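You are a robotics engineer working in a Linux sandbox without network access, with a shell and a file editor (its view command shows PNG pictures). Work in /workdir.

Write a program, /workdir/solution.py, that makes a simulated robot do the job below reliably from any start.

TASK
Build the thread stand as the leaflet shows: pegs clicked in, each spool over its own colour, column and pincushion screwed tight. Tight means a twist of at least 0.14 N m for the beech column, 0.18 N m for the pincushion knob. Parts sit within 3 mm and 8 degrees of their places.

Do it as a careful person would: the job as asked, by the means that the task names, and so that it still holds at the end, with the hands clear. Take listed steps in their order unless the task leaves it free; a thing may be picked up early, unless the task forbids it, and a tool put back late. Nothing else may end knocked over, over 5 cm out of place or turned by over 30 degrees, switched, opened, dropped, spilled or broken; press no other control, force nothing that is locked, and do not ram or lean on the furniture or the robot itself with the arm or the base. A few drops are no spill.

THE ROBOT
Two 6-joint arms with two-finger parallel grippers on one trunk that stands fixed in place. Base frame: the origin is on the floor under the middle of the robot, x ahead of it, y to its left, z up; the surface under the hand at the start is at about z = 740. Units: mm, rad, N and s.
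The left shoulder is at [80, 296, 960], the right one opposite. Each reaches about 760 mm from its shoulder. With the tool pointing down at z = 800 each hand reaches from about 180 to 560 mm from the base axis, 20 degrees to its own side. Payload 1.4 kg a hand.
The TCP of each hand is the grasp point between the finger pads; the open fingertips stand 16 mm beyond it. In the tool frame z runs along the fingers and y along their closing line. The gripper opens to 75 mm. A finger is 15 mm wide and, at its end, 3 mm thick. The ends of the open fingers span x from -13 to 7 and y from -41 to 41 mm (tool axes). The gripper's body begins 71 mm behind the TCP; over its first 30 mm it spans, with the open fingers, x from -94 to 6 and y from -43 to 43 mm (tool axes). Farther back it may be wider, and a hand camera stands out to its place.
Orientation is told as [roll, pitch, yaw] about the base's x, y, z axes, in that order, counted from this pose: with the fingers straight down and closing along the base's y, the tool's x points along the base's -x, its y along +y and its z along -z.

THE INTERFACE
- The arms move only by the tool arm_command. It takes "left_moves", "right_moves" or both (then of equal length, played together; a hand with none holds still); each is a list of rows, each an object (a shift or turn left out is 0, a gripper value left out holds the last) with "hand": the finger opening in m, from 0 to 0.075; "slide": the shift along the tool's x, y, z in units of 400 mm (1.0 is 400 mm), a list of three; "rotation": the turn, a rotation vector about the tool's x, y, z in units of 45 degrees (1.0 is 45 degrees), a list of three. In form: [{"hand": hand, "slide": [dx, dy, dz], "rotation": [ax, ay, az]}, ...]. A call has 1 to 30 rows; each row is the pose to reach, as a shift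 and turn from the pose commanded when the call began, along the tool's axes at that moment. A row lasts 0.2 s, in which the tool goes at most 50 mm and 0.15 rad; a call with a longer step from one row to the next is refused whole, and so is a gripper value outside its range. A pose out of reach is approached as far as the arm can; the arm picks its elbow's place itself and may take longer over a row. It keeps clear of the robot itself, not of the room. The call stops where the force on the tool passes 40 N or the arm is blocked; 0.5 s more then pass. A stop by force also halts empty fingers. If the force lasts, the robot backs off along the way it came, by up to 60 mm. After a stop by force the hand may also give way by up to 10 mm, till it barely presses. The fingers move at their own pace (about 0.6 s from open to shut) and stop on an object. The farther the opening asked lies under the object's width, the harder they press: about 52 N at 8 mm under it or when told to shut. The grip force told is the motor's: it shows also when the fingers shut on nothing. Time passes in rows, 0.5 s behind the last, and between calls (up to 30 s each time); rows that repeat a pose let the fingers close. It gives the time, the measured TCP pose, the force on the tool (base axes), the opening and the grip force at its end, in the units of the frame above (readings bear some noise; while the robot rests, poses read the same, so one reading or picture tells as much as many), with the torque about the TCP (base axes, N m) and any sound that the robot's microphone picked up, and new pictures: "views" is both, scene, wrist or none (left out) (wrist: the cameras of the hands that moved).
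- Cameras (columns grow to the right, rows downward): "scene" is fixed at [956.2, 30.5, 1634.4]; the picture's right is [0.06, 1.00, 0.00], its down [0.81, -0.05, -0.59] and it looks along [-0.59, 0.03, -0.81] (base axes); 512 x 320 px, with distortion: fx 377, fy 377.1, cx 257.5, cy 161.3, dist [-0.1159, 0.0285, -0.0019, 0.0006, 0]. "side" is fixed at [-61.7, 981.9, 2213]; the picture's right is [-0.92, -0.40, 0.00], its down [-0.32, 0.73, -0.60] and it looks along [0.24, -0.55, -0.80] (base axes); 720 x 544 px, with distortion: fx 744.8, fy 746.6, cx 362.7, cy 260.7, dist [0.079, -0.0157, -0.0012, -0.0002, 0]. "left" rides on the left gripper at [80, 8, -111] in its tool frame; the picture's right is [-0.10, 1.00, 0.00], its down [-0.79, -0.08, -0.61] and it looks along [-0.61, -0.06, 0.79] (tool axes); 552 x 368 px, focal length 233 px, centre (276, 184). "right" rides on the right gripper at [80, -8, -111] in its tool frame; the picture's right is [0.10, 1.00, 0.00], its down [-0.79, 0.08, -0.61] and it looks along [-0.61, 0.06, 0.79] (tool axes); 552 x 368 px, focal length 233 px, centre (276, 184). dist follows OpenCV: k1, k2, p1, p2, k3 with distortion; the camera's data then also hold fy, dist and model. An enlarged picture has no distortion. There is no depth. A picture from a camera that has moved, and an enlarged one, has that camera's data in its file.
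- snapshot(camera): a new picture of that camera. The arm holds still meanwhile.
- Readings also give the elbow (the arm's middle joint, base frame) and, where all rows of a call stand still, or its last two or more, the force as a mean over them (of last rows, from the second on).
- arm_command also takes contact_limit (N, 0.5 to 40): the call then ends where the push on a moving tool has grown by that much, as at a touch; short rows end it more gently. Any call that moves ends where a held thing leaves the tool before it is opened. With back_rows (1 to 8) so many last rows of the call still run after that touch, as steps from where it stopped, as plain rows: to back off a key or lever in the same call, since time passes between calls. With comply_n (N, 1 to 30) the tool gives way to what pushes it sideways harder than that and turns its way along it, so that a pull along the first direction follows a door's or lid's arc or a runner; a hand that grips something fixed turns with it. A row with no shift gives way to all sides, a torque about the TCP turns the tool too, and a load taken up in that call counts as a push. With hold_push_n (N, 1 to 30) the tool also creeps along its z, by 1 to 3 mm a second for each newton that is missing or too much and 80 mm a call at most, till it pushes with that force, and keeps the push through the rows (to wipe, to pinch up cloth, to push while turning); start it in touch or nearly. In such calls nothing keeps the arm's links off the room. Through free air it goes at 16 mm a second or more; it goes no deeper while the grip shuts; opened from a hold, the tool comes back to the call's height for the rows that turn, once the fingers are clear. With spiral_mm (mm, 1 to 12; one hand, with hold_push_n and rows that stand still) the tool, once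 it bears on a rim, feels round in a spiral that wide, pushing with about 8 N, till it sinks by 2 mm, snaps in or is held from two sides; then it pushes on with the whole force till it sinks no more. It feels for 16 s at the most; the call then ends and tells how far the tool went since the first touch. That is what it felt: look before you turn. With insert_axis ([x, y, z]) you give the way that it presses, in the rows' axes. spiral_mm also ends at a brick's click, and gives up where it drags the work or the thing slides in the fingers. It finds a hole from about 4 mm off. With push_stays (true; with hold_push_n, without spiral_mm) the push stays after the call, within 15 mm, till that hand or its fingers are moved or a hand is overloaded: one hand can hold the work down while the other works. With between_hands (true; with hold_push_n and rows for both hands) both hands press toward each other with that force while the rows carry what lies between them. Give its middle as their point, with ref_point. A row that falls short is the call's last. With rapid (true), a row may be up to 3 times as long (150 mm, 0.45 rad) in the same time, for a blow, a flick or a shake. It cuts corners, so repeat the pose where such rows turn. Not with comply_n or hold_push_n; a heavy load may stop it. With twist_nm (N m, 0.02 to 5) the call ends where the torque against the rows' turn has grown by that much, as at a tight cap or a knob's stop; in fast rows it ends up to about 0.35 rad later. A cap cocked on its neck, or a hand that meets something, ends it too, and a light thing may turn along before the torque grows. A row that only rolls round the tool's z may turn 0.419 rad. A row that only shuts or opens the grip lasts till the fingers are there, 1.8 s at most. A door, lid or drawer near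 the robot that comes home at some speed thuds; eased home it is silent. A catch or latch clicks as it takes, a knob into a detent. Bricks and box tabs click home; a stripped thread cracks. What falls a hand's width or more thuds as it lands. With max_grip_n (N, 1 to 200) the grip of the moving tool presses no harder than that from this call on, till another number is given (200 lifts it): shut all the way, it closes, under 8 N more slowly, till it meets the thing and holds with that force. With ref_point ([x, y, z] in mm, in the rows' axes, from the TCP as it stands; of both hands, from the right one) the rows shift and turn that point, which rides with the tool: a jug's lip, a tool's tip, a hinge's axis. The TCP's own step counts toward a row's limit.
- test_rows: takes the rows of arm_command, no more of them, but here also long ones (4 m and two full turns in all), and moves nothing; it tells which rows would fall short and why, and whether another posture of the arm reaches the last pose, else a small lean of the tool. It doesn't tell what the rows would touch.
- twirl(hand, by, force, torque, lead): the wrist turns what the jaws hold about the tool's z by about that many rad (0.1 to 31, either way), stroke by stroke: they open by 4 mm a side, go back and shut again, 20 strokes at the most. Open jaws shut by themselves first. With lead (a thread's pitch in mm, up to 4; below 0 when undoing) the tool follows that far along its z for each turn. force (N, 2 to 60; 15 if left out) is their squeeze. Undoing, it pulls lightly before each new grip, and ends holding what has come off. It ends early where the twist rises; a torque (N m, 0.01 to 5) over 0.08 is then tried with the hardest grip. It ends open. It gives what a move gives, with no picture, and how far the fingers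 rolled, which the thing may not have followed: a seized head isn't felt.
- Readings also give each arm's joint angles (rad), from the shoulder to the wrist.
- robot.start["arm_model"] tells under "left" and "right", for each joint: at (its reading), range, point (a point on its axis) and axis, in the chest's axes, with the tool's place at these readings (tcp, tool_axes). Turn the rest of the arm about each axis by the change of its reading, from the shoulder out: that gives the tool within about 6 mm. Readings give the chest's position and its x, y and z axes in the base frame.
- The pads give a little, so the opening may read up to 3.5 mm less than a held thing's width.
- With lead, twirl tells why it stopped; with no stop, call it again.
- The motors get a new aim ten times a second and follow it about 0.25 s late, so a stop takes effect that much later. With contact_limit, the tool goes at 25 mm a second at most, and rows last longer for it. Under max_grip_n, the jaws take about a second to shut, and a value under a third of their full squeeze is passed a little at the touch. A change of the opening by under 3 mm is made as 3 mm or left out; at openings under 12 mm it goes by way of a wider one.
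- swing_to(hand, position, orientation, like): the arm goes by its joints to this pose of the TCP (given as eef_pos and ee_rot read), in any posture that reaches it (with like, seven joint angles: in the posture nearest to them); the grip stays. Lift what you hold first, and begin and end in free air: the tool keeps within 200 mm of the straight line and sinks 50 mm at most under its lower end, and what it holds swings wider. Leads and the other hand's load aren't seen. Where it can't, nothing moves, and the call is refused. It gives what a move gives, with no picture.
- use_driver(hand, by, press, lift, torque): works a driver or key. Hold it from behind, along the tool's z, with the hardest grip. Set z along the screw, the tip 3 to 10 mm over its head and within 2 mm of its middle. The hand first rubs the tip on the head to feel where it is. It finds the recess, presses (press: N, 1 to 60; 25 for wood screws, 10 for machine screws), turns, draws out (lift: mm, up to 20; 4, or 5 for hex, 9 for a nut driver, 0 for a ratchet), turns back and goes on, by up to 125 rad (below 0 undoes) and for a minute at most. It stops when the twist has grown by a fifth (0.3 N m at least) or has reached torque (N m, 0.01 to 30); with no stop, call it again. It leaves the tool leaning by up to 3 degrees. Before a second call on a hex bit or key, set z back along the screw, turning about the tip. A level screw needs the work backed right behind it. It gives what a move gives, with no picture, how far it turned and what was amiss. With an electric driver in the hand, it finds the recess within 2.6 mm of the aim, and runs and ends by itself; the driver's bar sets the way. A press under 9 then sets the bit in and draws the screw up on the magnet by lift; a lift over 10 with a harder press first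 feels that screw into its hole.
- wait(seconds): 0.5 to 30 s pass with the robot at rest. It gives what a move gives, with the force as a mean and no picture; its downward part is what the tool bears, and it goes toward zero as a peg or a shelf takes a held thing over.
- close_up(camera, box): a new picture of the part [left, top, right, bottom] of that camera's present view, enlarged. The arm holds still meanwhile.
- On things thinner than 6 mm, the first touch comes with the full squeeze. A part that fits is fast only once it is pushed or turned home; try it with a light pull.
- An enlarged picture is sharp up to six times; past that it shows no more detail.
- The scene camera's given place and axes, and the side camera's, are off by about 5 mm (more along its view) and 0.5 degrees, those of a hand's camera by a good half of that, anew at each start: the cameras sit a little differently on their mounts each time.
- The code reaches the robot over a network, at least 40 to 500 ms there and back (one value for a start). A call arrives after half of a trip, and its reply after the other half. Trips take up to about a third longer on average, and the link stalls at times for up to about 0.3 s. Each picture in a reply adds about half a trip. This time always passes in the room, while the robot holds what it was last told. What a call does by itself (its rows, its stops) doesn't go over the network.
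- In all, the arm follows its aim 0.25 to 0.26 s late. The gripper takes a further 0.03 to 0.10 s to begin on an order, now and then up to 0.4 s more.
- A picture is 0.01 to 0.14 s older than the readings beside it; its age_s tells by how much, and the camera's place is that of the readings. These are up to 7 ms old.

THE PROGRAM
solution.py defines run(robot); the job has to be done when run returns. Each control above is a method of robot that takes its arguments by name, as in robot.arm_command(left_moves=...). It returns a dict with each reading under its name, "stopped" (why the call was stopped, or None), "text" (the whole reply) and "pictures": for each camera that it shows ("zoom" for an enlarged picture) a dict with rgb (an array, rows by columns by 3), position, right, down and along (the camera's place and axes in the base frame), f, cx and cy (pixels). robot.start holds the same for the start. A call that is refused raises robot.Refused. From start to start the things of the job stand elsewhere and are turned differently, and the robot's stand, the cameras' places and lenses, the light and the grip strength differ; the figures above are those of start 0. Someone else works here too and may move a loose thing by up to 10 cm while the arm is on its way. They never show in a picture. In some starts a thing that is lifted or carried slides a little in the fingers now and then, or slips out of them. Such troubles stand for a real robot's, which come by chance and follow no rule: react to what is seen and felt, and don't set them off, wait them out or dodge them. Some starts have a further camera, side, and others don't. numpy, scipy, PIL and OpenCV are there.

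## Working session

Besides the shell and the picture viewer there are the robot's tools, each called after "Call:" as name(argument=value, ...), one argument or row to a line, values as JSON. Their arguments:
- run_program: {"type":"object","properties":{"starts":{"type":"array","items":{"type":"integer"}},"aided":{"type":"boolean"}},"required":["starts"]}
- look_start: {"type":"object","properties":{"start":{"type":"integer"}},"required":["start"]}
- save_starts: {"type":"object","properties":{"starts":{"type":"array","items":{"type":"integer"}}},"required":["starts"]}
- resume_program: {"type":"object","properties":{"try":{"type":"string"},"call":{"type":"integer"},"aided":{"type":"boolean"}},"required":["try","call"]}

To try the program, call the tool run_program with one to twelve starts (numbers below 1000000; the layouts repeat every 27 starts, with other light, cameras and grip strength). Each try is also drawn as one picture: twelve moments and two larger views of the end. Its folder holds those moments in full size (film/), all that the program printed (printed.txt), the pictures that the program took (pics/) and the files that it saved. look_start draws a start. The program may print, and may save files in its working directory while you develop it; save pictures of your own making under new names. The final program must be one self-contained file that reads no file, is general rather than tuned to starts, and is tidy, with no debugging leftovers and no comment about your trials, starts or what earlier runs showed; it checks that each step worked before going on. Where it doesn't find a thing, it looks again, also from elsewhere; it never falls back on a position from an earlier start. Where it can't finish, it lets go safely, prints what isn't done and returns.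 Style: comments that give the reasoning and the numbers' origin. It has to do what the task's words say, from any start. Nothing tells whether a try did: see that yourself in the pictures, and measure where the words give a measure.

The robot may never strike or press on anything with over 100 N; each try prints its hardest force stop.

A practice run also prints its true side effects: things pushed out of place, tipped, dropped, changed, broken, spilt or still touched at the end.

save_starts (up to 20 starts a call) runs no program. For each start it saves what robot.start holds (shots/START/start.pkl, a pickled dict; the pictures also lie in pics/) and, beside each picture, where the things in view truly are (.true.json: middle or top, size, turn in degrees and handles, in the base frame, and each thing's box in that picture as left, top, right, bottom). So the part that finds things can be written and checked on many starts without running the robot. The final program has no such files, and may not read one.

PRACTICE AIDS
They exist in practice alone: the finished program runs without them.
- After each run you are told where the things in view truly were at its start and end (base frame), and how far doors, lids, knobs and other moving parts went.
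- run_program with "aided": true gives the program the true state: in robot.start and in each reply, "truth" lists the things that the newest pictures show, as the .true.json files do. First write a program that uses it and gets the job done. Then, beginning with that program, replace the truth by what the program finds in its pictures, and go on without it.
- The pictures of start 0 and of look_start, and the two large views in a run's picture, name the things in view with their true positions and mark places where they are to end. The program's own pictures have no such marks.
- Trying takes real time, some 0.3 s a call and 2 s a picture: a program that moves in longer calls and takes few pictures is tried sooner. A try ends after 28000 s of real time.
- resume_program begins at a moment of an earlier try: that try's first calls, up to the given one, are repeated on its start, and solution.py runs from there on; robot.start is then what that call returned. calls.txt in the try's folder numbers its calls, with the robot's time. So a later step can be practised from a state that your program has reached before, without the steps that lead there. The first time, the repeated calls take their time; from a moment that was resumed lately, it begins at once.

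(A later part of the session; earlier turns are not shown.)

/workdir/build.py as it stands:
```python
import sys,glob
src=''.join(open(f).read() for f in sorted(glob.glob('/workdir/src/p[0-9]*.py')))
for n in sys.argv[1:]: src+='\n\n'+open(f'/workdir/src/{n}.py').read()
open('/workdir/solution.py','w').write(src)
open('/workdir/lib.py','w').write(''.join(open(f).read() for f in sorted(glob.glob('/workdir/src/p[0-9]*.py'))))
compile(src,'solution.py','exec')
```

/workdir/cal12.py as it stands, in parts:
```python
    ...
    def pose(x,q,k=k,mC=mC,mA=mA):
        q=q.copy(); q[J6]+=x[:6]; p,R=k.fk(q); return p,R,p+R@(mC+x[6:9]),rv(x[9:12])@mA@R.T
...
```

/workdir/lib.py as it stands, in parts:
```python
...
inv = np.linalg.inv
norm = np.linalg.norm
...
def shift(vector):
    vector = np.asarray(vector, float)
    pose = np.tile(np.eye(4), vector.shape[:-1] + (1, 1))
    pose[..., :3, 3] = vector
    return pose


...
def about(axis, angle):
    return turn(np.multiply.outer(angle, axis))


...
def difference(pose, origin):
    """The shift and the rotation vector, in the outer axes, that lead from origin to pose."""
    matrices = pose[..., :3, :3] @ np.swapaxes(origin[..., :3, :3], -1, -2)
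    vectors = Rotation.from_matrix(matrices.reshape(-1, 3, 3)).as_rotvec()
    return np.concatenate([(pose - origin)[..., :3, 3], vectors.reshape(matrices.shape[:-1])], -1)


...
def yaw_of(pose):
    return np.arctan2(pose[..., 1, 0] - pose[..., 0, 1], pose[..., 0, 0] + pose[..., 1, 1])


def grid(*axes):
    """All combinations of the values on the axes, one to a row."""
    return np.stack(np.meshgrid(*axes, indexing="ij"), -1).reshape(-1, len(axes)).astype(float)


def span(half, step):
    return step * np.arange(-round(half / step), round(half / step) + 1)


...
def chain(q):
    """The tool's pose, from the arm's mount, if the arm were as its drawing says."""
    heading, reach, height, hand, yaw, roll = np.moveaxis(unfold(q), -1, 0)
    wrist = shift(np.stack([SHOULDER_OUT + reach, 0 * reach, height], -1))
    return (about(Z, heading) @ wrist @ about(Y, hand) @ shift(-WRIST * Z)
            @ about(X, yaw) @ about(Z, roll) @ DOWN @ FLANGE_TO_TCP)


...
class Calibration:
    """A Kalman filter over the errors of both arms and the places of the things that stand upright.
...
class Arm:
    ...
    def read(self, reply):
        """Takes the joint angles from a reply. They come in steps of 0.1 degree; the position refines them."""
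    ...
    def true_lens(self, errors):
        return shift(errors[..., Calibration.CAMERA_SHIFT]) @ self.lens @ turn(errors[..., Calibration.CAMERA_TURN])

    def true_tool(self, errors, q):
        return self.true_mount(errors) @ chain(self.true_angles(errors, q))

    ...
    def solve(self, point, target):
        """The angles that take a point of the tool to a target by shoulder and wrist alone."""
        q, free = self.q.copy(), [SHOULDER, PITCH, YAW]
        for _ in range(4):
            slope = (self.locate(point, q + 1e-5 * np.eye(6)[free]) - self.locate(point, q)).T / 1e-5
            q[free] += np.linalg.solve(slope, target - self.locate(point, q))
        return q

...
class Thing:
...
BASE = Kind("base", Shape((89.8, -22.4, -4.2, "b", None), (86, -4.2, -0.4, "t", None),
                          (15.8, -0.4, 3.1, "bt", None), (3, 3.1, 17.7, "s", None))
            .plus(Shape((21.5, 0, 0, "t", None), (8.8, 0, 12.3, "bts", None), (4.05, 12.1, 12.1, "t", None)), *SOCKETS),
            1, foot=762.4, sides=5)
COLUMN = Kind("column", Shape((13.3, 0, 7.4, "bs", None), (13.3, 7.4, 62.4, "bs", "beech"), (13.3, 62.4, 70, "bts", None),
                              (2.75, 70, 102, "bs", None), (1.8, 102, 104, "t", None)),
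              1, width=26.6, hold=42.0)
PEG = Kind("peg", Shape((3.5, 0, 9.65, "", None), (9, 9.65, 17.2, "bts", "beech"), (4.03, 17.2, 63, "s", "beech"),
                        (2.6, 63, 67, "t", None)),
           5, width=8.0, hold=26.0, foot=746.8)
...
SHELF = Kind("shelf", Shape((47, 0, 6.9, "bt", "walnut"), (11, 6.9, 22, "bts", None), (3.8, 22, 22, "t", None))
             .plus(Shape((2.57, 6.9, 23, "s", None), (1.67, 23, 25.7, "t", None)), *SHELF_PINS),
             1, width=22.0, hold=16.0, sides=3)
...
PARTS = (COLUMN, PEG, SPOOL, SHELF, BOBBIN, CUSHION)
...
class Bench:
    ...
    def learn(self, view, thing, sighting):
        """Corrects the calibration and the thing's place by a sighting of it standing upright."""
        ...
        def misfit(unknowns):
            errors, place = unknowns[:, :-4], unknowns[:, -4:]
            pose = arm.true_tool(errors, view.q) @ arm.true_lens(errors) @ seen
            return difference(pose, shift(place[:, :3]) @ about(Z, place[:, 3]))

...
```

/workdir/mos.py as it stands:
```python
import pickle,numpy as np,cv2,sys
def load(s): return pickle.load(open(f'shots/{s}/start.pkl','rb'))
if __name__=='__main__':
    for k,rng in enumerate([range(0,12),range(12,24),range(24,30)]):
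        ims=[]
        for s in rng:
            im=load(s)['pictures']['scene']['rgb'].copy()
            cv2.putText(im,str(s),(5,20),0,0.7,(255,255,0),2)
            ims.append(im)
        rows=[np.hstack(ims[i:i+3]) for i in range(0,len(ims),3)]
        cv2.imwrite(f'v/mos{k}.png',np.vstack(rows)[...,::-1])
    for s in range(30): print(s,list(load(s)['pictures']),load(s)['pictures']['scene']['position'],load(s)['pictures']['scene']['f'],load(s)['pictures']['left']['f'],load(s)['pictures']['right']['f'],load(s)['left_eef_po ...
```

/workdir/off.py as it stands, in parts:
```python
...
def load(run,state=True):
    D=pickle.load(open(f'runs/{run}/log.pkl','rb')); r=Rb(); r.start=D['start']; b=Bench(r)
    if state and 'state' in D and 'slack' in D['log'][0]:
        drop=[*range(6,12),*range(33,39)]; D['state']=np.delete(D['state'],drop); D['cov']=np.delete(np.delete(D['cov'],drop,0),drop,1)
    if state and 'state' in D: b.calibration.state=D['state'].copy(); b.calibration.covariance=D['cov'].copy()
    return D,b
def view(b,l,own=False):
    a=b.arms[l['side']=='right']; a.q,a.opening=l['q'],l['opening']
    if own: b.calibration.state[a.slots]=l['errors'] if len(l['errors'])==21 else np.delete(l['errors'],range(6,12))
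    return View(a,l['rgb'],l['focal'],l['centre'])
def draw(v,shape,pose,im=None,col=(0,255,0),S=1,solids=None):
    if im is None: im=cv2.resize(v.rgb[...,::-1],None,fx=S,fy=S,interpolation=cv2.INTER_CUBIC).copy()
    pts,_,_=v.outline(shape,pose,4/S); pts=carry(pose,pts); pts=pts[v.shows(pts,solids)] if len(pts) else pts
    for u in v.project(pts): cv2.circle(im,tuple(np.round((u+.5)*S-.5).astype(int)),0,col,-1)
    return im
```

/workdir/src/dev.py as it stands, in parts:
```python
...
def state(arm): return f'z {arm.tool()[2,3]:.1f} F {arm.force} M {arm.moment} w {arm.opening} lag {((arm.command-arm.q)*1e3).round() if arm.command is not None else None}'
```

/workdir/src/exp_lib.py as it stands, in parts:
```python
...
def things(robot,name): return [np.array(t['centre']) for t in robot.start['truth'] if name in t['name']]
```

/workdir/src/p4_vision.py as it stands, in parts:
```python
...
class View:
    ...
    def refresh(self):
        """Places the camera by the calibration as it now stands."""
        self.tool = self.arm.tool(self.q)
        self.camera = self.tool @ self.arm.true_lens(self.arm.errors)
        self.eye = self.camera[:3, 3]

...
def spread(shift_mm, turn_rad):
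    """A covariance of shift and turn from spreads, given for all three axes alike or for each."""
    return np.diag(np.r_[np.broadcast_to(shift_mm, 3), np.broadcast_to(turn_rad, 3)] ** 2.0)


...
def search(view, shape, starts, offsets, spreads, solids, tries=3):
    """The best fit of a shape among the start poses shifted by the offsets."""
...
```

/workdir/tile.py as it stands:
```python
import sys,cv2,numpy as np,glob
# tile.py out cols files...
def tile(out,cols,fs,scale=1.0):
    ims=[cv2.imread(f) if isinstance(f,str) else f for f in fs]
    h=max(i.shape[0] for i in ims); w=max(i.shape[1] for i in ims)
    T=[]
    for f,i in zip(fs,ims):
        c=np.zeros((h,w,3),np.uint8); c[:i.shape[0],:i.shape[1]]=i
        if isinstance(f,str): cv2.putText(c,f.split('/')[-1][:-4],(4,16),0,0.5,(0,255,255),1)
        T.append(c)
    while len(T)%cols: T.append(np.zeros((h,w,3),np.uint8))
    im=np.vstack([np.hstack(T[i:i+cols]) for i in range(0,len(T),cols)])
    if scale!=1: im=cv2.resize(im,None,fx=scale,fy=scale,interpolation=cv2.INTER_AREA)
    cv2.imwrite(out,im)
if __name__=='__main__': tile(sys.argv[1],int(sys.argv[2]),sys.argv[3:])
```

```bash
cd /workdir && cat t9.py; for d in runs/017*; do echo $d; cat $d/notes.txt; done 2>/dev/null | head -150
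```

```text
from off import *
import mos
for s in (0,1,2,3,12):
    r=Rb(); r.start=mos.load(s); b=Bench(r)
    for arm in b.arms:
        p=r.start['pictures'][arm.side]; told=shift(r.start[arm.side+'_eef_pos']); told[:3,:3]=Rotation.from_euler('xyz',r.start[arm.side+'_ee_rot']).as_matrix(); told=told@DOWN
        print(s,arm.side,arm.lens[:3,3],carry(inv(told),np.array([p['position']]))[0],difference(arm.mount@chain(arm.reading),told)*[1,1,1,1e3,1e3,1e3],r.start['chest position'],np.round(arm.lens[:3,2],4)*100)
runs/017_start1
left lags [[9.0, 31.0, 13.0, 22.0, 20.0, 18.0], [11.0, 33.0, 24.0, 18.0, 20.0, 13.0]]
 arrive [0.52 0.34 1.49] [-0.03 -0.19 -0.15]
 arrive [-0.69 -0.03  2.35] [0.47 0.11 0.79]
 arrive [-0.09 -0.91  8.26] [-0.11 -0.66 -0.16]
 arrive [-1.67 -3.33  5.14] [-0.55 -0.52 -1.18]
shelf 0.78 [604.88 274.32 748.46]
shelf 0.77 [609.55 277.67 742.36]
peg 0.49 [502.25 278.7  746.77]
peg 0.59 [503.44 294.23 746.55]
column 0.12 [607.25 396.98 744.34]
column 0.15 [615.21 422.27 742.82]
right lags [[10.0, 28.0, 15.0, 26.0, 18.0, 18.0], [11.0, 34.0, 26.0, 22.0, 21.0, 15.0]]
 arrive [-1.49 -0.02  1.04] [-0.37 -0.1   0.68]
 arrive [0.88 0.56 3.85] [ 0.   -0.69 -0.47]
 arrive [-0.29 -0.76 -2.51] [-0.35  0.46  0.53]
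 arrive [-2.31  1.64 -7.66] [ 0.13  1.24 -0.04]
bobbin 0.37 [ 552.04 -191.57  742.4 ]
bobbin 0.39 [ 552.77 -189.87  742.26]
bobbin 0.65 [ 563.24 -348.77  745.26]
bobbin 0.76 [ 563.19 -347.67  745.09]
spool 0.60 [ 353.45 -106.69  741.57]
spool 0.52 [ 351.19 -107.91  741.14]
pincushion 0.33 [ 494.42 -345.98  744.93]
pincushion 0.43 [ 493.31 -347.77  747.91]
spool 0.40 [ 619.33 -289.03  744.9 ]
spool 0.49 [ 619.27 -290.66  744.64]
runs/017_start14
left lags [[11.0, 33.0, 15.0, 26.0, 16.0, 17.0], [10.0, 36.0, 22.0, 29.0, 18.0, 11.0]]
 arrive [-1.37 -1.36 -5.1 ] [-0.18  1.09  0.19]
 arrive [ 2.41  1.29 -1.66] [0.38 0.08 0.2 ]
 arrive [-0.54 -1.4   6.95] [-0.06 -0.8   0.07]
 arrive [ 1.34 -1.51  0.1 ] [-0.71 -0.01 -0.09]
shelf 0.66 [563.36 364.82 745.39]
shelf 0.69 [563.45 365.28 745.07]
peg 0.59 [459.44 462.88 746.81]
peg 0.49 [464.52 451.56 746.82]
column 0.14 [596.29 503.88 743.31]
column 0.17 [593.72 486.05 747.56]
right lags [[11.0, 26.0, 18.0, 21.0, 22.0, 15.0], [10.0, 35.0, 22.0, 20.0, 24.0, 16.0]]
 arrive [-2.11 -0.45 -0.03] [-0.28 -0.03 -0.31]
 arrive [-1.41  0.    2.46] [-0.05 -0.39  0.97]
 arrive [ 1.21 -1.69 -4.96] [-0.06 -0.01 -0.47]
 arrive [-1.24  2.6  -6.16] [ 0.05  0.72 -0.39]
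bobbin 0.63 [ 349.74 -144.1   743.74]
bobbin 0.64 [ 349.37 -144.3   745.91]
bobbin 0.64 [296.84  57.86 741.7 ]
bobbin 0.01 [307.24  66.52 742.51]
spool 0.55 [308.92 -36.7  742.14]
spool 0.46 [307.13 -37.47 744.  ]
spool 0.58 [ 515.06 -170.26  744.5 ]
spool 0.33 [ 514.77 -173.48  742.03]
pincushion 0.38 [ 415.09 -199.61  746.47]
pincushion 0.42 [ 415.78 -199.65  749.49]
runs/017_start18
left lags [[9.0, 31.0, 15.0, 25.0, 19.0, 18.0], [13.0, 33.0, 26.0, 25.0, 22.0, 14.0]]
 arrive [-0.47 -0.88 -3.21] [ 0.01  1.03 -0.03]
 arrive [ 0.96  0.47 -1.98] [ 0.12  0.18 -0.09]
 arrive [ 0.66 -2.26  4.11] [-0.07 -0.53 -0.15]
 arrive [ 0.27 -2.48 -0.79] [-0.46  0.22 -0.02]
shelf 0.82 [603.69 379.37 743.88]
shelf 0.81 [605.44 365.46 743.87]
peg 0.64 [500.29 368.54 746.76]
peg 0.72 [501.75 361.8  746.65]
column 0.17 [616.18 514.13 743.25]
column 0.22 [608.97 502.55 744.76]
right lags [[10.0, 28.0, 21.0, 26.0, 22.0, 18.0], [13.0, 38.0, 22.0, 25.0, 23.0, 19.0]]
 arrive [-2.13 -2.85  1.96] [-0.68 -0.1   0.83]
 arrive [ 1.13 -0.34  1.91] [ 0.05 -0.89 -0.31]
 arrive [-0.41 -4.7   3.95] [-0.33 -0.32 -0.1 ]
 arrive [-1.49  1.45  2.26] [0.12 0.1  0.94]
bobbin 0.29 [ 624.2  -197.57  744.15]
bobbin 0.68 [ 618.72 -192.49  741.79]
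bobbin 0.61 [ 456.78 -276.64  742.37]
bobbin 0.72 [ 460.14 -276.91  741.41]
spool 0.54 [641.66  81.28 741.49]
spool 0.51 [641.31  76.51 742.48]
spool 0.51 [ 494.76 -135.62  744.92]
spool 0.43 [ 495.19 -134.    743.1 ]
pincushion 0.37 [ 608.39 -263.52  744.7 ]
pincushion 0.62 [ 607.21 -262.27  745.75]
runs/017_start25
left lags [[12.0, 28.0, 13.0, 26.0, 24.0, 21.0], [14.0, 33.0, 25.0, 16.0, 22.0, 19.0]]
 arrive [-0.46  0.51  1.42] [-0.2  -0.08  0.5 ]
 arrive [-1.49  0.62  0.46] [ 0.42  0.2  -0.42]
 arrive [-0.53 -0.98  6.81] [-0.19 -0.43 -0.09]
 arrive [-1.96 -1.31  0.16] [-0.35  0.43  0.15]
shelf 0.76 [615.91 310.87 745.18]
shelf 0.81 [615.55 310.25 744.64]
peg 0.65 [510.19 311.18 746.81]
peg 0.66 [510.72 327.16 746.7 ]
column 0.14 [626.86 434.42 742.92]
column 0.15 [629.64 448.47 746.33]
right lags [[11.0, 26.0, 17.0, 26.0, 24.0, 21.0], [13.0, 36.0, 23.0, 22.0, 22.0, 18.0]]
 arrive [-0.33 -0.5   0.84] [ 0.04 -0.19 -0.39]
 arrive [-0.19 -2.35  1.63] [-0.67 -0.23  0.22]
 arrive [2.44 0.19 0.88] [ 0.2  -0.7  -0.06]
 arrive [-3.29  3.16 -4.97] [0.16 1.19 0.56]
bobbin 0.45 [ 566.39 -231.43  747.62]
bobbin 0.74 [ 566.13 -231.84  750.78]
bobbin 0.67 [ 482.56 -224.54  742.29]
bobbin 0.00 [ 482.56 -224.54  742.41]
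spool 0.58 [ 385.99 -251.13  743.65]
spool 0.39 [ 389.04 -252.43  743.01]
pincushion 0.38 [ 625.26 -315.37  745.66]
pincushion 0.41 [ 625.95 -314.35  744.12]
spool 0.55 [ 440.03 -251.25  742.89]
spool 0.39 [ 440.18 -251.16  742.28]
runs/017_start8
left lags [[12.0, 26.0, 19.0, 21.0, 19.0, 15.0], [11.0, 39.0, 17.0, 26.0, 18.0, 13.0]]
 arrive [0.1  0.76 0.96] [ 0.37 -0.28  0.2 ]
 arrive [-0.32 -1.42  2.01] [-0.05 -0.56  0.3 ]
 arrive [-0.5   1.48  5.54] [ 0.05 -0.42  0.03]
 arrive [-1.71 -4.68  0.81] [-0.34  0.2  -0.91]
shelf 0.81 [628.3  153.9  743.23]
shelf 0.82 [628.24 154.01 743.39]
peg 0.59 [523.02 158.9  746.74]
peg 0.54 [522.95 158.69 746.81]
column 0.67 [641.87 285.84 743.94]
column 0.72 [642.2  285.09 743.38]
right lags [[9.0, 28.0, 18.0, 26.0, 21.0, 16.0], [13.0, 36.0, 24.0, 27.0, 16.0, 13.0]]
 arrive [-0.26  0.   -1.94] [-0.22  0.47  0.21]
 arrive [ 1.98 -2.55 -0.64] [-0.62  0.01 -0.44]
 arrive [ 0.11 -0.35  2.37] [-0.03 -0.32  0.25]
 arrive [-3.27 -0.55 -0.41] [0.45 0.81 0.05]
bobbin 0.71 [ 366.72 -185.35  742.03]
bobbin 0.77 [ 369.53 -184.92  739.94]
bobbin 0.20 [ 535.8  -424.22  743.72]
bobbin 0.34 [ 534.83 -424.94  743.53]
spool 0.30 [ 564.59 -345.17  745.79]
spool 0.44 [ 564.42 -345.76  745.68]
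pincushion 0.38 [ 615.33 -475.73  743.76]
pincushion 0.39 [ 611.65 -470.7   746.78]
spool 0.44 [ 473.82 -373.23  743.85]
spool 0.49 [ 473.72 -372.95  743.59]
```

```bash
cd /workdir && python3 build.py && cat > t10.py <<'EOF'
from off import *
import sys
for run in sys.argv[1:]:
    D,b=load(run,False); base=Thing(BASE,shift([430,10,762])); b.things.append(base); b.base=base
    K={k.name:k for k in PARTS}; last=None
    up=b.calibration.update
    def spy(slots,misfit,noise,gate=30.):
        c=b.calibration; m=misfit(c.state[slots][None])[0]; ok=up(slots,misfit,noise,gate); print('      innov',m[:3],np.degrees(m[3:]),ok,'noise sd',np.sqrt(np.diag(noise))[:3],np.degrees(np.sqrt(np.diag(noise))[3:])); return ok
    b.calibration.update=spy
    for l in D['log']:
        if l['side']!='left' or l['tag'] not in('base','photo'): continue
        a=b.arms[0]; keep=b.calibration.state[a.slots].copy()
        v=view(b,l,True); kind=BASE if l['tag']=='base' else K[l['kind']]
        s=search(v,kind.shape,[l['pose']],grid(span(7,2),span(7,2),[0]),spread(20,.1),None); seen=inv(v.camera)@s.pose
        cam0=v.camera.copy(); b.calibration.state[a.slots]=keep; v.refresh(); s.pose=v.camera@seen
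        if kind is BASE: t=base
        elif last is None or last.kind is not kind: t=last=Thing(kind,s.pose); b.things.append(t)
        print(kind.name,'%.2f'%s.support,s.pose[:3,3],np.degrees(difference(s.pose,np.eye(4))[3:]),'q',l['q'])
        if s.support>.3: b.learn(v,t,s)
        e=a.errors; print('   ->',t.place,np.degrees(e[:9]).round(1),e[9:12],np.degrees(e[12:15]),e[15:18],np.degrees(e[18:]))
EOF
python3 t10.py 017_start1; grep -i -A30 "truly" runs/017_start1/printed.txt | head -40
```

```text
base 0.71 [494.15  63.41 748.29] [ 2.52  2.7  42.32] q [-0.69  0.2   1.48  1.16 -0.01  0.02]
      innov [  0.     0.   -14.11] [1.35 3.35 0.  ] True noise sd [1.7  0.81 2.21] [0.8  0.78 0.54]
   -> [516.83  53.1  762.42] [-0.  -0.5 -0.7 -1.8  0.7 -0.2 -0.  -0.  -0. ] [-0.23  0.1  -3.31] [ 0.09 -0.21 -0.  ] [ 0.05 -0.    0.12] [-0.01  0.01  0.01]
base 0.75 [515.1   49.31 765.08] [ 1.12  0.49 42.04] q [-0.39  0.84  0.92  1.29 -0.27 -0.98]
      innov [-1.73 -3.79  2.68] [ 0.85  0.84 -0.3 ] True noise sd [0.52 0.72 0.89] [0.36 0.38 0.29]
   -> [520.2   44.73 762.46] [ 0.1  0.1 -1.  -2.5 -0.1 -1.5 -0.  -0.   0. ] [-0.26  0.19 -4.88] [ 0.15 -0.39  0.02] [0.15 0.27 0.14] [-0.    0.08  0.07]
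base 0.74 [522.97  44.23 763.74] [-0.3  -0.41 41.  ] q [-0.61  0.89  0.77  1.34  0.22  0.86]
      innov [ 2.75 -0.46  1.33] [-0.14 -0.48  0.1 ] True noise sd [0.69 0.53 0.9 ] [0.38 0.38 0.29]
   -> [517.69  38.66 762.58] [-0.5  0.4 -1.5 -2.3 -0.3 -1.7  0.3 -0.1  0. ] [-0.24  0.25 -3.83] [ 0.08 -0.51 -0.13] [ 0.64  0.82 -0.02] [0.08 0.23 0.15]
base 0.77 [519.89  37.03 762.42] [-0.04  0.15 40.08] q [-0.53  0.36  1.73  0.63  0.01  0.05]
      innov [ 2.24 -1.57  0.01] [-0.09  0.12  0.07] True noise sd [0.77 0.61 0.82] [0.32 0.32 0.29]
   -> [516.29  35.63 762.32] [-0.8  0.1 -0.1 -3.5 -0.3 -1.9  0.4  0.   0.1] [-0.22  0.28  0.17] [ 0.04 -0.63 -0.2 ] [ 0.67  1.04 -0.39] [0.07 0.22 0.14]
shelf 0.78 [605.53 265.24 750.13] [ 0.04 -0.6  20.32] q [-0.02  1.14  0.62  1.18 -0.13 -0.4 ]
      innov [0.   0.   7.13] [ 0.15 -0.58  0.  ] True noise sd [0.66 0.58 0.88] [0.52 0.51 0.51]
   -> [604.87 274.98 748.4 ] [ 0.1  0.1 -0.1 -3.4 -0.2 -2.3  0.5  0.1  0.1] [-0.26  0.09 -0.75] [-0.37 -0.79 -0.02] [ 0.71  1.2  -0.37] [0.13 0.19 0.11]
shelf 0.76 [609.12 279.6  742.  ] [ 0.19  0.17 21.78] q [-0.15  0.73  1.45  0.51  0.31  0.51]
      innov [ 4.18  4.67 -6.19] [0.16 0.2  0.66] False noise sd [0.81 0.58 0.78] [0.44 0.44 0.55]
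      innov [ 0.  0. -1.] [ 0.16  0.2  -0.  ] True noise sd [0.81 0.58 0.78] [0.44 0.44 0.55]
   -> [609.52 277.97 742.32] [-0.   0.3 -0.1 -3.5 -0.2 -2.1  0.5  0.1  0.1] [-0.26  0.14 -0.34] [-0.33 -0.88 -0.04] [ 0.64  1.25 -0.36] [0.13 0.19 0.11]
peg 0.60 [503.09 278.45 746.48] [0.04 0.12 0.34] q [-0.15  0.95  0.88  1.37  0.01 -0.61]
      innov [-0.   -0.   -0.32] [ 0.04  0.12 -0.  ] True noise sd [0.84 0.84 3.93] [ 1.94  1.94 11.62]
   -> [503.03 278.39 746.79] [-0.   0.3 -0.1 -3.5 -0.2 -2.1  0.5  0.1  0.1] [-0.26  0.14 -0.33] [-0.32 -0.89 -0.05] [ 0.65  1.25 -0.36] [0.13 0.19 0.11]
peg 0.59 [507.92 280.75 744.3 ] [ 0.41 -0.57  0.32] q [-0.18  0.34  1.98  0.37  0.32  0.54]
      innov [ 4.9   2.36 -2.5 ] [ 0.42 -0.57 -0.01] True noise sd [2.67 1.27 2.84] [ 2.    2.2  11.62]
   -> [503.36 287.45 746.54] [ 0.8  0.3  0.1 -3.4 -0.1 -2.4  0.5 -0.1  0. ] [-0.29 -0.23 -1.41] [-0.57 -0.95  0.15] [ 0.99  1.53 -0.72] [0.14 0.17 0.08]
column 0.12 [612.79 388.14 741.16] [-0.19  2.58  1.56] q [ 0.15  1.05  0.6   1.15 -0.1  -0.25]
   -> [612.79 388.14 741.16] [ 0.8  0.3  0.1 -3.4 -0.1 -2.4  0.5 -0.1  0. ] [-0.29 -0.23 -1.41] [-0.57 -0.95  0.15] [ 0.99  1.53 -0.72] [0.14 0.17 0.08]
column 0.15 [623.76 389.09 742.04] [0.26 0.11 2.06] q [0.04 0.72 1.3  0.65 0.31 0.51]
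   -> [612.79 388.14 741.16] [ 0.8  0.3  0.1 -3.4 -0.1 -2.4  0.5 -0.1  0. ] [-0.29 -0.23 -1.41] [-0.57 -0.95  0.15] [ 0.99  1.53 -0.72] [0.14 0.17 0.08]
```

```bash
cd /workdir && cat > t11.py <<'EOF'
from off import *
import sys
from scipy.optimize import least_squares
K={k.name:k for k in PARTS}; K['base']=BASE
def sightings(run,side):
    D,b=load(run,False); out=[]; n=-1; last=None; cnt=0
    for l in D['log']:
        if l['side']!=side or l['tag'] not in('base','photo'): continue
        v=view(b,l,True); kind=K[l.get('kind','base')]
        if kind is not last or (kind is not BASE and cnt==2): n+=1; cnt=0
        last=kind; cnt+=1
        R=7 if kind is not COLUMN else 30
        if kind not in (BASE,SHELF,PEG,COLUMN): continue
        s=search(v,kind.shape,[l['pose']],grid(span(R,2),span(R,2),[0]),spread(20,.1),None)
        if s.support<.45: continue
        ray=s.pose[:3,3]-v.eye; noise=4*s.covariance+spread(0,.3/kind.shape.radius); noise[:3,:3]+=np.outer(ray,ray)*(0.12/kind.shape.radius+.001)**2
        out.append((n,kind,l['q'],inv(v.camera)@s.pose,noise+Calibration.UNEXPLAINED,s.pose))
    return b.arms[side=='right'],out
for run in sys.argv[1:]:
    a,S=sightings(run,'left'); ids=sorted(set(s[0] for s in S))
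    SP=Calibration.SPREAD.copy(); SP[[0,9,10,14]]=1e-6
    x0=np.r_[np.zeros(21),np.concatenate([[*[s for s in S if s[0]==i][0][5][:3,3],yaw_of([s for s in S if s[0]==i][0][5])] for i in ids])]
    def res(x,raw=False):
        e=x[:21]*SP; r=[x[:21]]; R=[]
        for i,kind,q,seen,noise,_ in S:
            p=x[21+4*ids.index(i):][:4]; d=difference(a.true_tool(e,q)@a.true_lens(e)@seen,shift(p[:3])@about(Z,p[3])); R.append(d)
            r.append(np.linalg.solve(np.linalg.cholesky(noise),d))
        for j,i in enumerate(ids):
            kind=[s for s in S if s[0]==i][0][1]; r.append([(x[21+4*j+2]-kind.foot)/(0.3 if kind in(BASE,PEG) else 4)])
        return R if raw else np.concatenate(r)
    sol=least_squares(res,x0,x_scale='jac'); e=sol.x[:21]*SP; sd=np.sqrt(np.diag(inv(sol.jac.T@sol.jac)))[:21]*SP
    print(run,'chi2',2*sol.cost,'n',len(S)); 
    for e in (e,sd): print('  ',np.degrees(e[:9]).round(1),e[9:12],np.degrees(e[12:15]),e[15:18],np.degrees(e[18:]))
    for s,d in zip(S,res(sol.x,True)): print('     ',s[1].name,d[:3],np.degrees(d[3:]),sol.x[21+4*ids.index(s[0]):][:3])
EOF
python3 t11.py 017_start1 017_start18 017_start8
```

```text
017_start1 chi2 73.66460346416095 n 10
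   [-0.   0.7 -0.3 -3.6  0.1 -1.9  0.2 -0.2  0.1] [-0.   -0.   -1.38] [-0.43 -0.49 -0.  ] [ 0.49  2.11 -3.22] [0.11 0.14 0.02]
   [0.  1.3 0.9 0.5 0.2 0.5 0.6 0.8 0.8] [0.   0.   4.03] [0.25 0.61 0.  ] [0.96 1.04 1.59] [0.18 0.21 0.26]
      base [0.39 0.12 0.73] [-0.28  0.01 -0.  ] [522.4   44.47 762.34]
      base [ 0.24  0.37 -0.82] [ 0.02  0.28 -0.21] [522.4   44.47 762.34]
      base [-0.85 -0.57  0.63] [-0.17 -0.11 -0.03] [522.4   44.47 762.34]
      base [-0.31 -0.01  0.2 ] [-0.22  0.17  0.09] [522.4   44.47 762.34]
      shelf [-0.83 -0.9   2.38] [ 0.02 -0.29 -0.29] [606.83 276.6  745.29]
      shelf [ 2.77  2.52 -3.59] [0.07 0.04 0.37] [606.83 276.6  745.29]
      peg [-0.07 -0.32 -1.02] [ 0.16  0.22 -0.  ] [504.87 280.28 746.84]
      peg [ 3.26  1.57 -2.94] [ 0.4  -0.56  0.07] [504.87 280.28 746.84]
      column [-2.9   0.03  6.04] [ 0.19 -1.2  -0.12] [618.82 407.7  744.13]
      column [ 0.45  0.39 -1.09] [ 1.05 -1.05  0.35] [618.82 407.7  744.13]
017_start18 chi2 18.623632161665515 n 10
   [ 0.  -0.  -0.1  0.8  0.3  0.   0.5  0.2  0.4] [ 0.   0.  -4.8] [-0.24 -0.71 -0.  ] [ 1.62  0.66 -2.18] [0.22 0.19 0.12]
   [0.  1.1 0.8 0.5 0.3 0.6 0.5 0.7 0.7] [0.   0.   3.71] [0.22 0.5  0.  ] [0.89 1.04 1.32] [0.19 0.22 0.26]
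      base [ 0.36 -0.45 -0.21] [-0.2 -0.1 -0.2] [440.24 107.39 762.36]
      base [-0.31 -0.12  0.4 ] [ 0.06  0.18 -0.14] [440.24 107.39 762.36]
      base [-0.13 -0.53  0.2 ] [0.06 0.05 0.06] [440.24 107.39 762.36]
      base [ 0.5   0.9  -0.61] [-0.15  0.04  0.14] [440.24 107.39 762.36]
      shelf [-0.29 -0.08 -0.11] [-0.16  0.3  -0.02] [605.72 358.31 742.74]
      shelf [ 0.43  0.19 -0.04] [ 0.05 -0.09  0.03] [605.72 358.31 742.74]
      peg [ 0.45 -0.72 -1.91] [-0.14  0.02 -0.02] [500.83 363.3  746.85]
      peg [ 2.29  1.96 -2.42] [ 0.54 -0.97  0.05] [500.83 363.3  746.85]
      column [-0.78  0.36  0.98] [-0.47 -0.63 -0.51] [617.48 489.12 742.01]
      column [-0.71 -0.79  1.38] [ 0.73 -0.87  0.31] [617.48 489.12 742.01]
017_start8 chi2 8.207005911641971 n 9
   [ 0.   0.4  0.6 -2.5  0.2  0.3  0.4  0.4  0.2] [ 0.   -0.    3.28] [-0.03 -0.82  0.  ] [ 1.81  0.69 -1.14] [ 0.11 -0.18 -0.18]
   [0.  1.3 1.  0.7 0.2 0.4 0.5 0.7 0.8] [0.   0.   4.86] [0.39 0.55 0.  ] [1.21 1.02 1.7 ] [0.18 0.2  0.25]
      base [ 1.07 -0.49 -1.31] [-0.23 -0.04  0.19] [524.14 -76.88 762.39]
      base [-0.15 -0.16 -0.07] [-0.16 -0.12 -0.04] [524.14 -76.88 762.39]
      base [ 0.13  0.09 -0.16] [0.1  0.19 0.05] [524.14 -76.88 762.39]
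      base [ 0.08 -0.22  0.05] [-0.06 -0.   -0.03] [524.14 -76.88 762.39]
      shelf [ 0.05 -0.08 -0.14] [ 0.11 -0.05 -0.06] [626.65 148.07 742.93]
      shelf [-0.03  0.02  0.09] [0.05 0.04 0.07] [626.65 148.07 742.93]
      peg [-0.7  -0.1   0.87] [ 0.36 -1.6   0.03] [521.69 154.27 746.8 ]
      column [-0.66  0.49  1.12] [-0.38 -0.85 -0.07] [642.4  279.63 742.92]
      column [-0.73 -0.45  0.96] [ 0.73 -1.04  0.06] [642.4  279.63 742.92]
```

```bash
cd /workdir && cat > t12.py <<'EOF'
from off import *
K={k.name:k for k in PARTS}
D,b=load('017_start1',False); ims=[]
for l in D['log']:
    if l['side']=='left' and l['tag']=='photo':
        v=view(b,l,True); kind=K[l['kind']]; R=7 if kind is not COLUMN else 30
        s=search(v,kind.shape,[l['pose']],grid(span(R,2),span(R,2),[0]),spread(20,.1),None); print(kind.name,s.support,norm(s.pose[:3,3]-v.eye),v.focal)
        ims.append(draw(v,kind.shape,s.pose,S=2))
tile('v/a.png',2,ims,0.75)
EOF
python3 t12.py; cat runs/017_start1/texts.txt | sed -n 1,45p | cut -c1-150
```

```text
shelf 0.7766811128929428 212.68630048507953 673.5
shelf 0.7639131957507004 225.2401932913107 786.8
peg 0.5960316412277764 241.33644369354596 1383.3
peg 0.5933456845289911 237.89345406378334 997.2
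column 0.6164468430797225 242.89154265199366 680.7
column 0.7158731424565088 262.8143951958405 706.8
1 0.6 swing_to [] t=0.8 None | 
2 3.3 arm_command [17] t=4.8 None | 
3 3.9 swing_to [] t=5.7 None | 
4 7.6 arm_command [18] t=9.8 None | 
5 8.2 close_up [] t=None None | 
6 13.6 arm_command [23] t=16.1 None | 
7 14.5 close_up [] t=None None | 
8 19.0 arm_command [29] t=22.6 None | 
9 19.9 close_up [] t=None None | 
10 22.8 arm_command [17] t=26.8 None | 
11 23.4 close_up [] t=None None | 
12 26.1 arm_command [14] t=30.3 None | 
13 26.9 close_up [] t=None None | 
14 31.0 arm_command [14] t=34.7 None | 
15 31.5 close_up [] t=None None | 
16 33.9 close_up [] t=None None | 
17 36.6 arm_command [14] t=39.4 None | 
18 37.1 close_up [] t=None None | 
19 39.4 close_up [] t=None None | 
20 42.0 arm_command [15] t=44.0 None | 
21 42.8 close_up [] t=None None | 
22 47.1 arm_command [16] t=48.8 None | 
23 47.6 close_up [] t=None None | 
24 48.3 close_up [] t=None None | 
25 51.8 arm_command [19] t=53.7 None | 
26 52.3 close_up [] t=None None | 
27 52.8 close_up [] t=None None | 
28 56.9 arm_command [25] t=59.5 None | 
29 57.6 close_up [] t=None None | 
30 58.1 close_up [] t=None None | 
31 61.9 arm_command [24] t=65.0 None | 
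32 62.8 close_up [] t=None None | 
33 63.4 close_up [] t=None None | 
34 66.1 arm_command [16] t=69.1 None | 
35 66.6 close_up [] t=None None | 
36 67.2 close_up [] t=None None | 
37 70.0 arm_command [17] t=73.2 None | 
38 70.9 close_up [] t=None None | 
39 71.5 close_up [] t=None None | 
40 75.8 arm_command [25] t=79.1 None | 
41 80.2 arm_command [29] t=85.5 None | 
42 81.1 close_up [] t=None None | 
43 85.1 arm_command [24] t=91.0 None | 
44 86.1 close_up [] t=None None | 
45 91.0 arm_command [29] t=97.6 None | 
```

View /workdir/v/a.png

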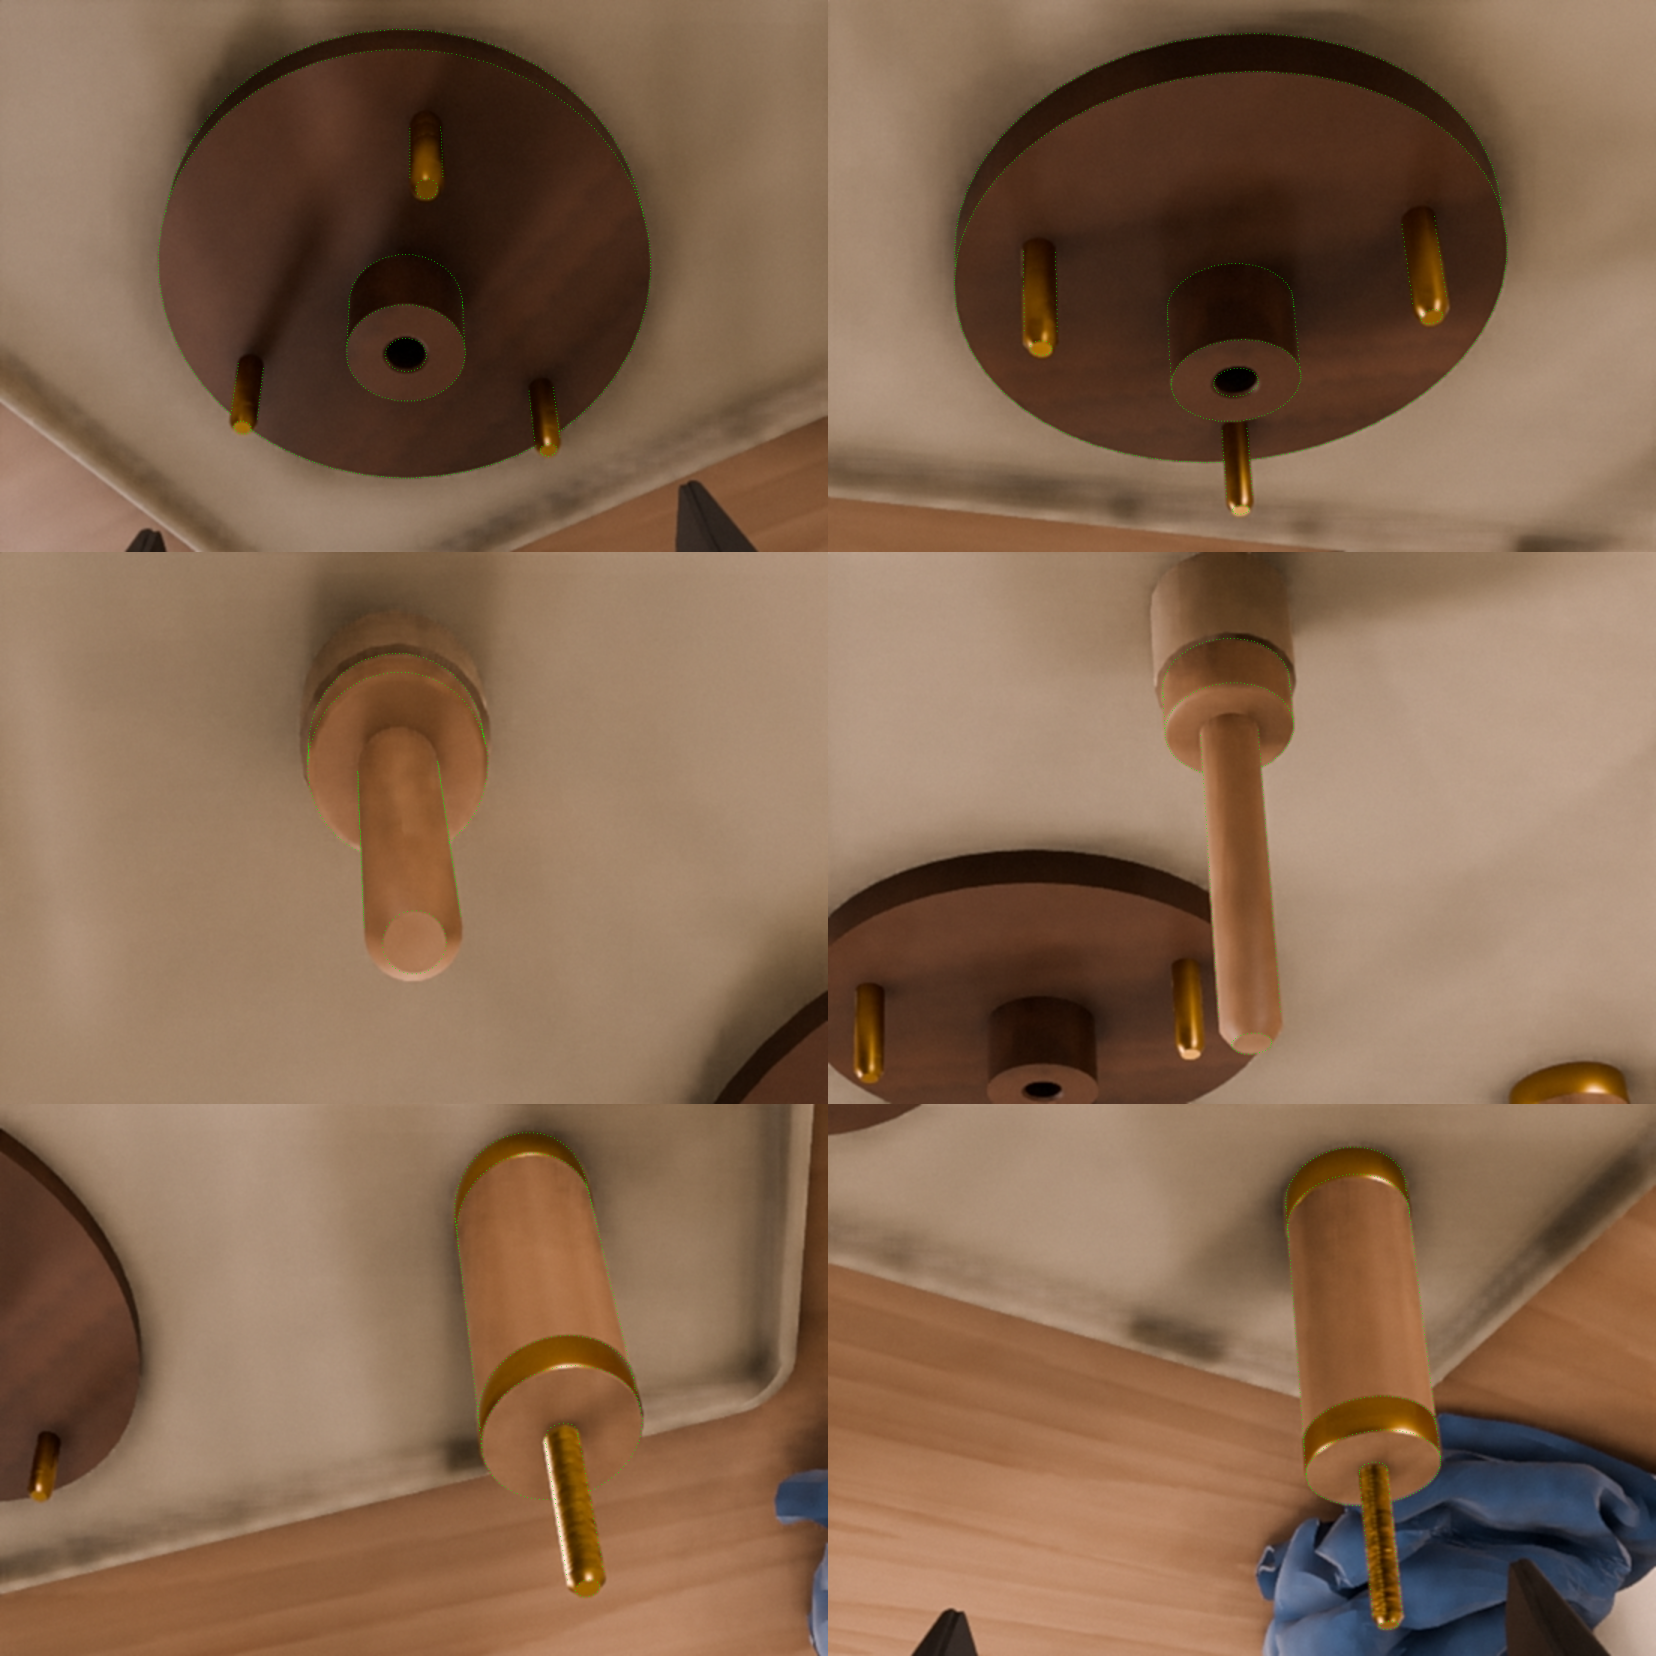

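```bash
cd /workdir && ls runs/017_start1/pics | head -8; cat > t13.py <<'EOF'
from off import *
D,b=load('017_start1',False)
fs=sorted(glob.glob('runs/017_start1/pics/*zoom*.json')); print(open(fs[0]).read())
J=[json.load(open(f)) for f in fs]
for l in D['log']:
    if l['side']!='left': continue
    a=b.arms[0]; cam=a.mount@chain(l['q'])@a.lens
    m=[(f,j) for f,j in zip(fs,J) if abs(j['f']-l['focal'])<.06 and abs(j['cx']-l['centre'][0])<.2]
    for f,j in m[:1]:
        c=shift(j['position']); c[:3,:3]=Rotation.from_matrix(np.transpose([j[n] for n in('right','down','along')])).as_matrix(); d=difference(c,cam)
        print(l['tag'],f[-14:],d[:3],np.degrees(d[3:]),l['focal'],l['centre'],l['rgb'].shape)
EOF
python3 t13.py
```

```text
000_left.json
000_left.png
000_right.json
000_right.png
000_scene.json
000_scene.png
000_side.json
000_side.png
{"position": [251.4, 149.8, 1090.7], "right": [0.6929, 0.7208, 0.019], "down": [0.4065, -0.4122, 0.8154], "along": [0.5956, -0.5572, -0.5786], "f": 368.1, "cx": 243.6, "cy": 290.6, "age_s": 0.041}
base /006_zoom.json [ 0.49  0.6  -0.04] [ 0.18 -0.15  0.21] 368.1 [243.6 290.6] (368, 552, 3)
base /009_zoom.json [-0.57 -1.19  0.49] [ 0.07 -0.11 -0.03] 492.9 [260.1 389.1] (368, 552, 3)
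base /012_zoom.json [-0.01 -0.02 -0.03] [-0.04  0.04 -0.  ] 506.5 [263.  399.9] (368, 552, 3)
base /014_zoom.json [0.43 0.39 0.14] [ 0.04 -0.03  0.08] 531.6 [257.8 419.7] (368, 552, 3)
survey /017_zoom.json [ 0.16 -0.24 -0.38] [ 0.09 -0.07 -0.03] 518.7 [264.9 409.5] (368, 552, 3)
survey /019_zoom.json [ 0.3   0.83 -0.32] [-0.01 -0.08 -0.13] 506.5 [273.8 399.9] (368, 552, 3)
tips /020_zoom.json [ 0.3   1.03 -0.32] [-0.   -0.08 -0.23] 643.2 [278.8 236.4] (368, 552, 3)
survey /023_zoom.json [ 0.05  0.14 -0.45] [0.17 0.02 0.08] 559.3 [261.6 441.6] (368, 552, 3)
tips /020_zoom.json [-126.95   -5.76   37.65] [-1.36 12.11  4.02] 643.2 [278.8 236.4] (368, 552, 3)
survey /027_zoom.json [ 0.15  0.52 -0.13] [ 0.19 -0.01  0.29] 568.0 [248.  448.4] (368, 552, 3)
photo /030_zoom.json [ 0.16 -1.35  0.54] [ 0.15 -0.04 -0.26] 673.5 [286.1 425.3] (368, 552, 3)
photo /034_zoom.json [-0.21  0.    0.04] [-0.01  0.05 -0.15] 786.8 [247.3 516.6] (368, 552, 3)
photo /038_zoom.json [0.01 0.45 0.07] [-0.03 -0.09 -0.01] 1383.3 [228.5 712.3] (368, 552, 3)
photo /042_zoom.json [-0.24  0.73  0.1 ] [ 0.05  0.09 -0.01] 997.2 [252.5 530.6] (368, 552, 3)
photo /045_zoom.json [-0.11  0.71  0.1 ] [0.01 0.02 0.16] 680.7 [270.2 487.7] (368, 552, 3)
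photo /049_zoom.json [0.04 0.23 0.01] [0.1  0.02 0.  ] 706.8 [279. 413.] (368, 552, 3)
```

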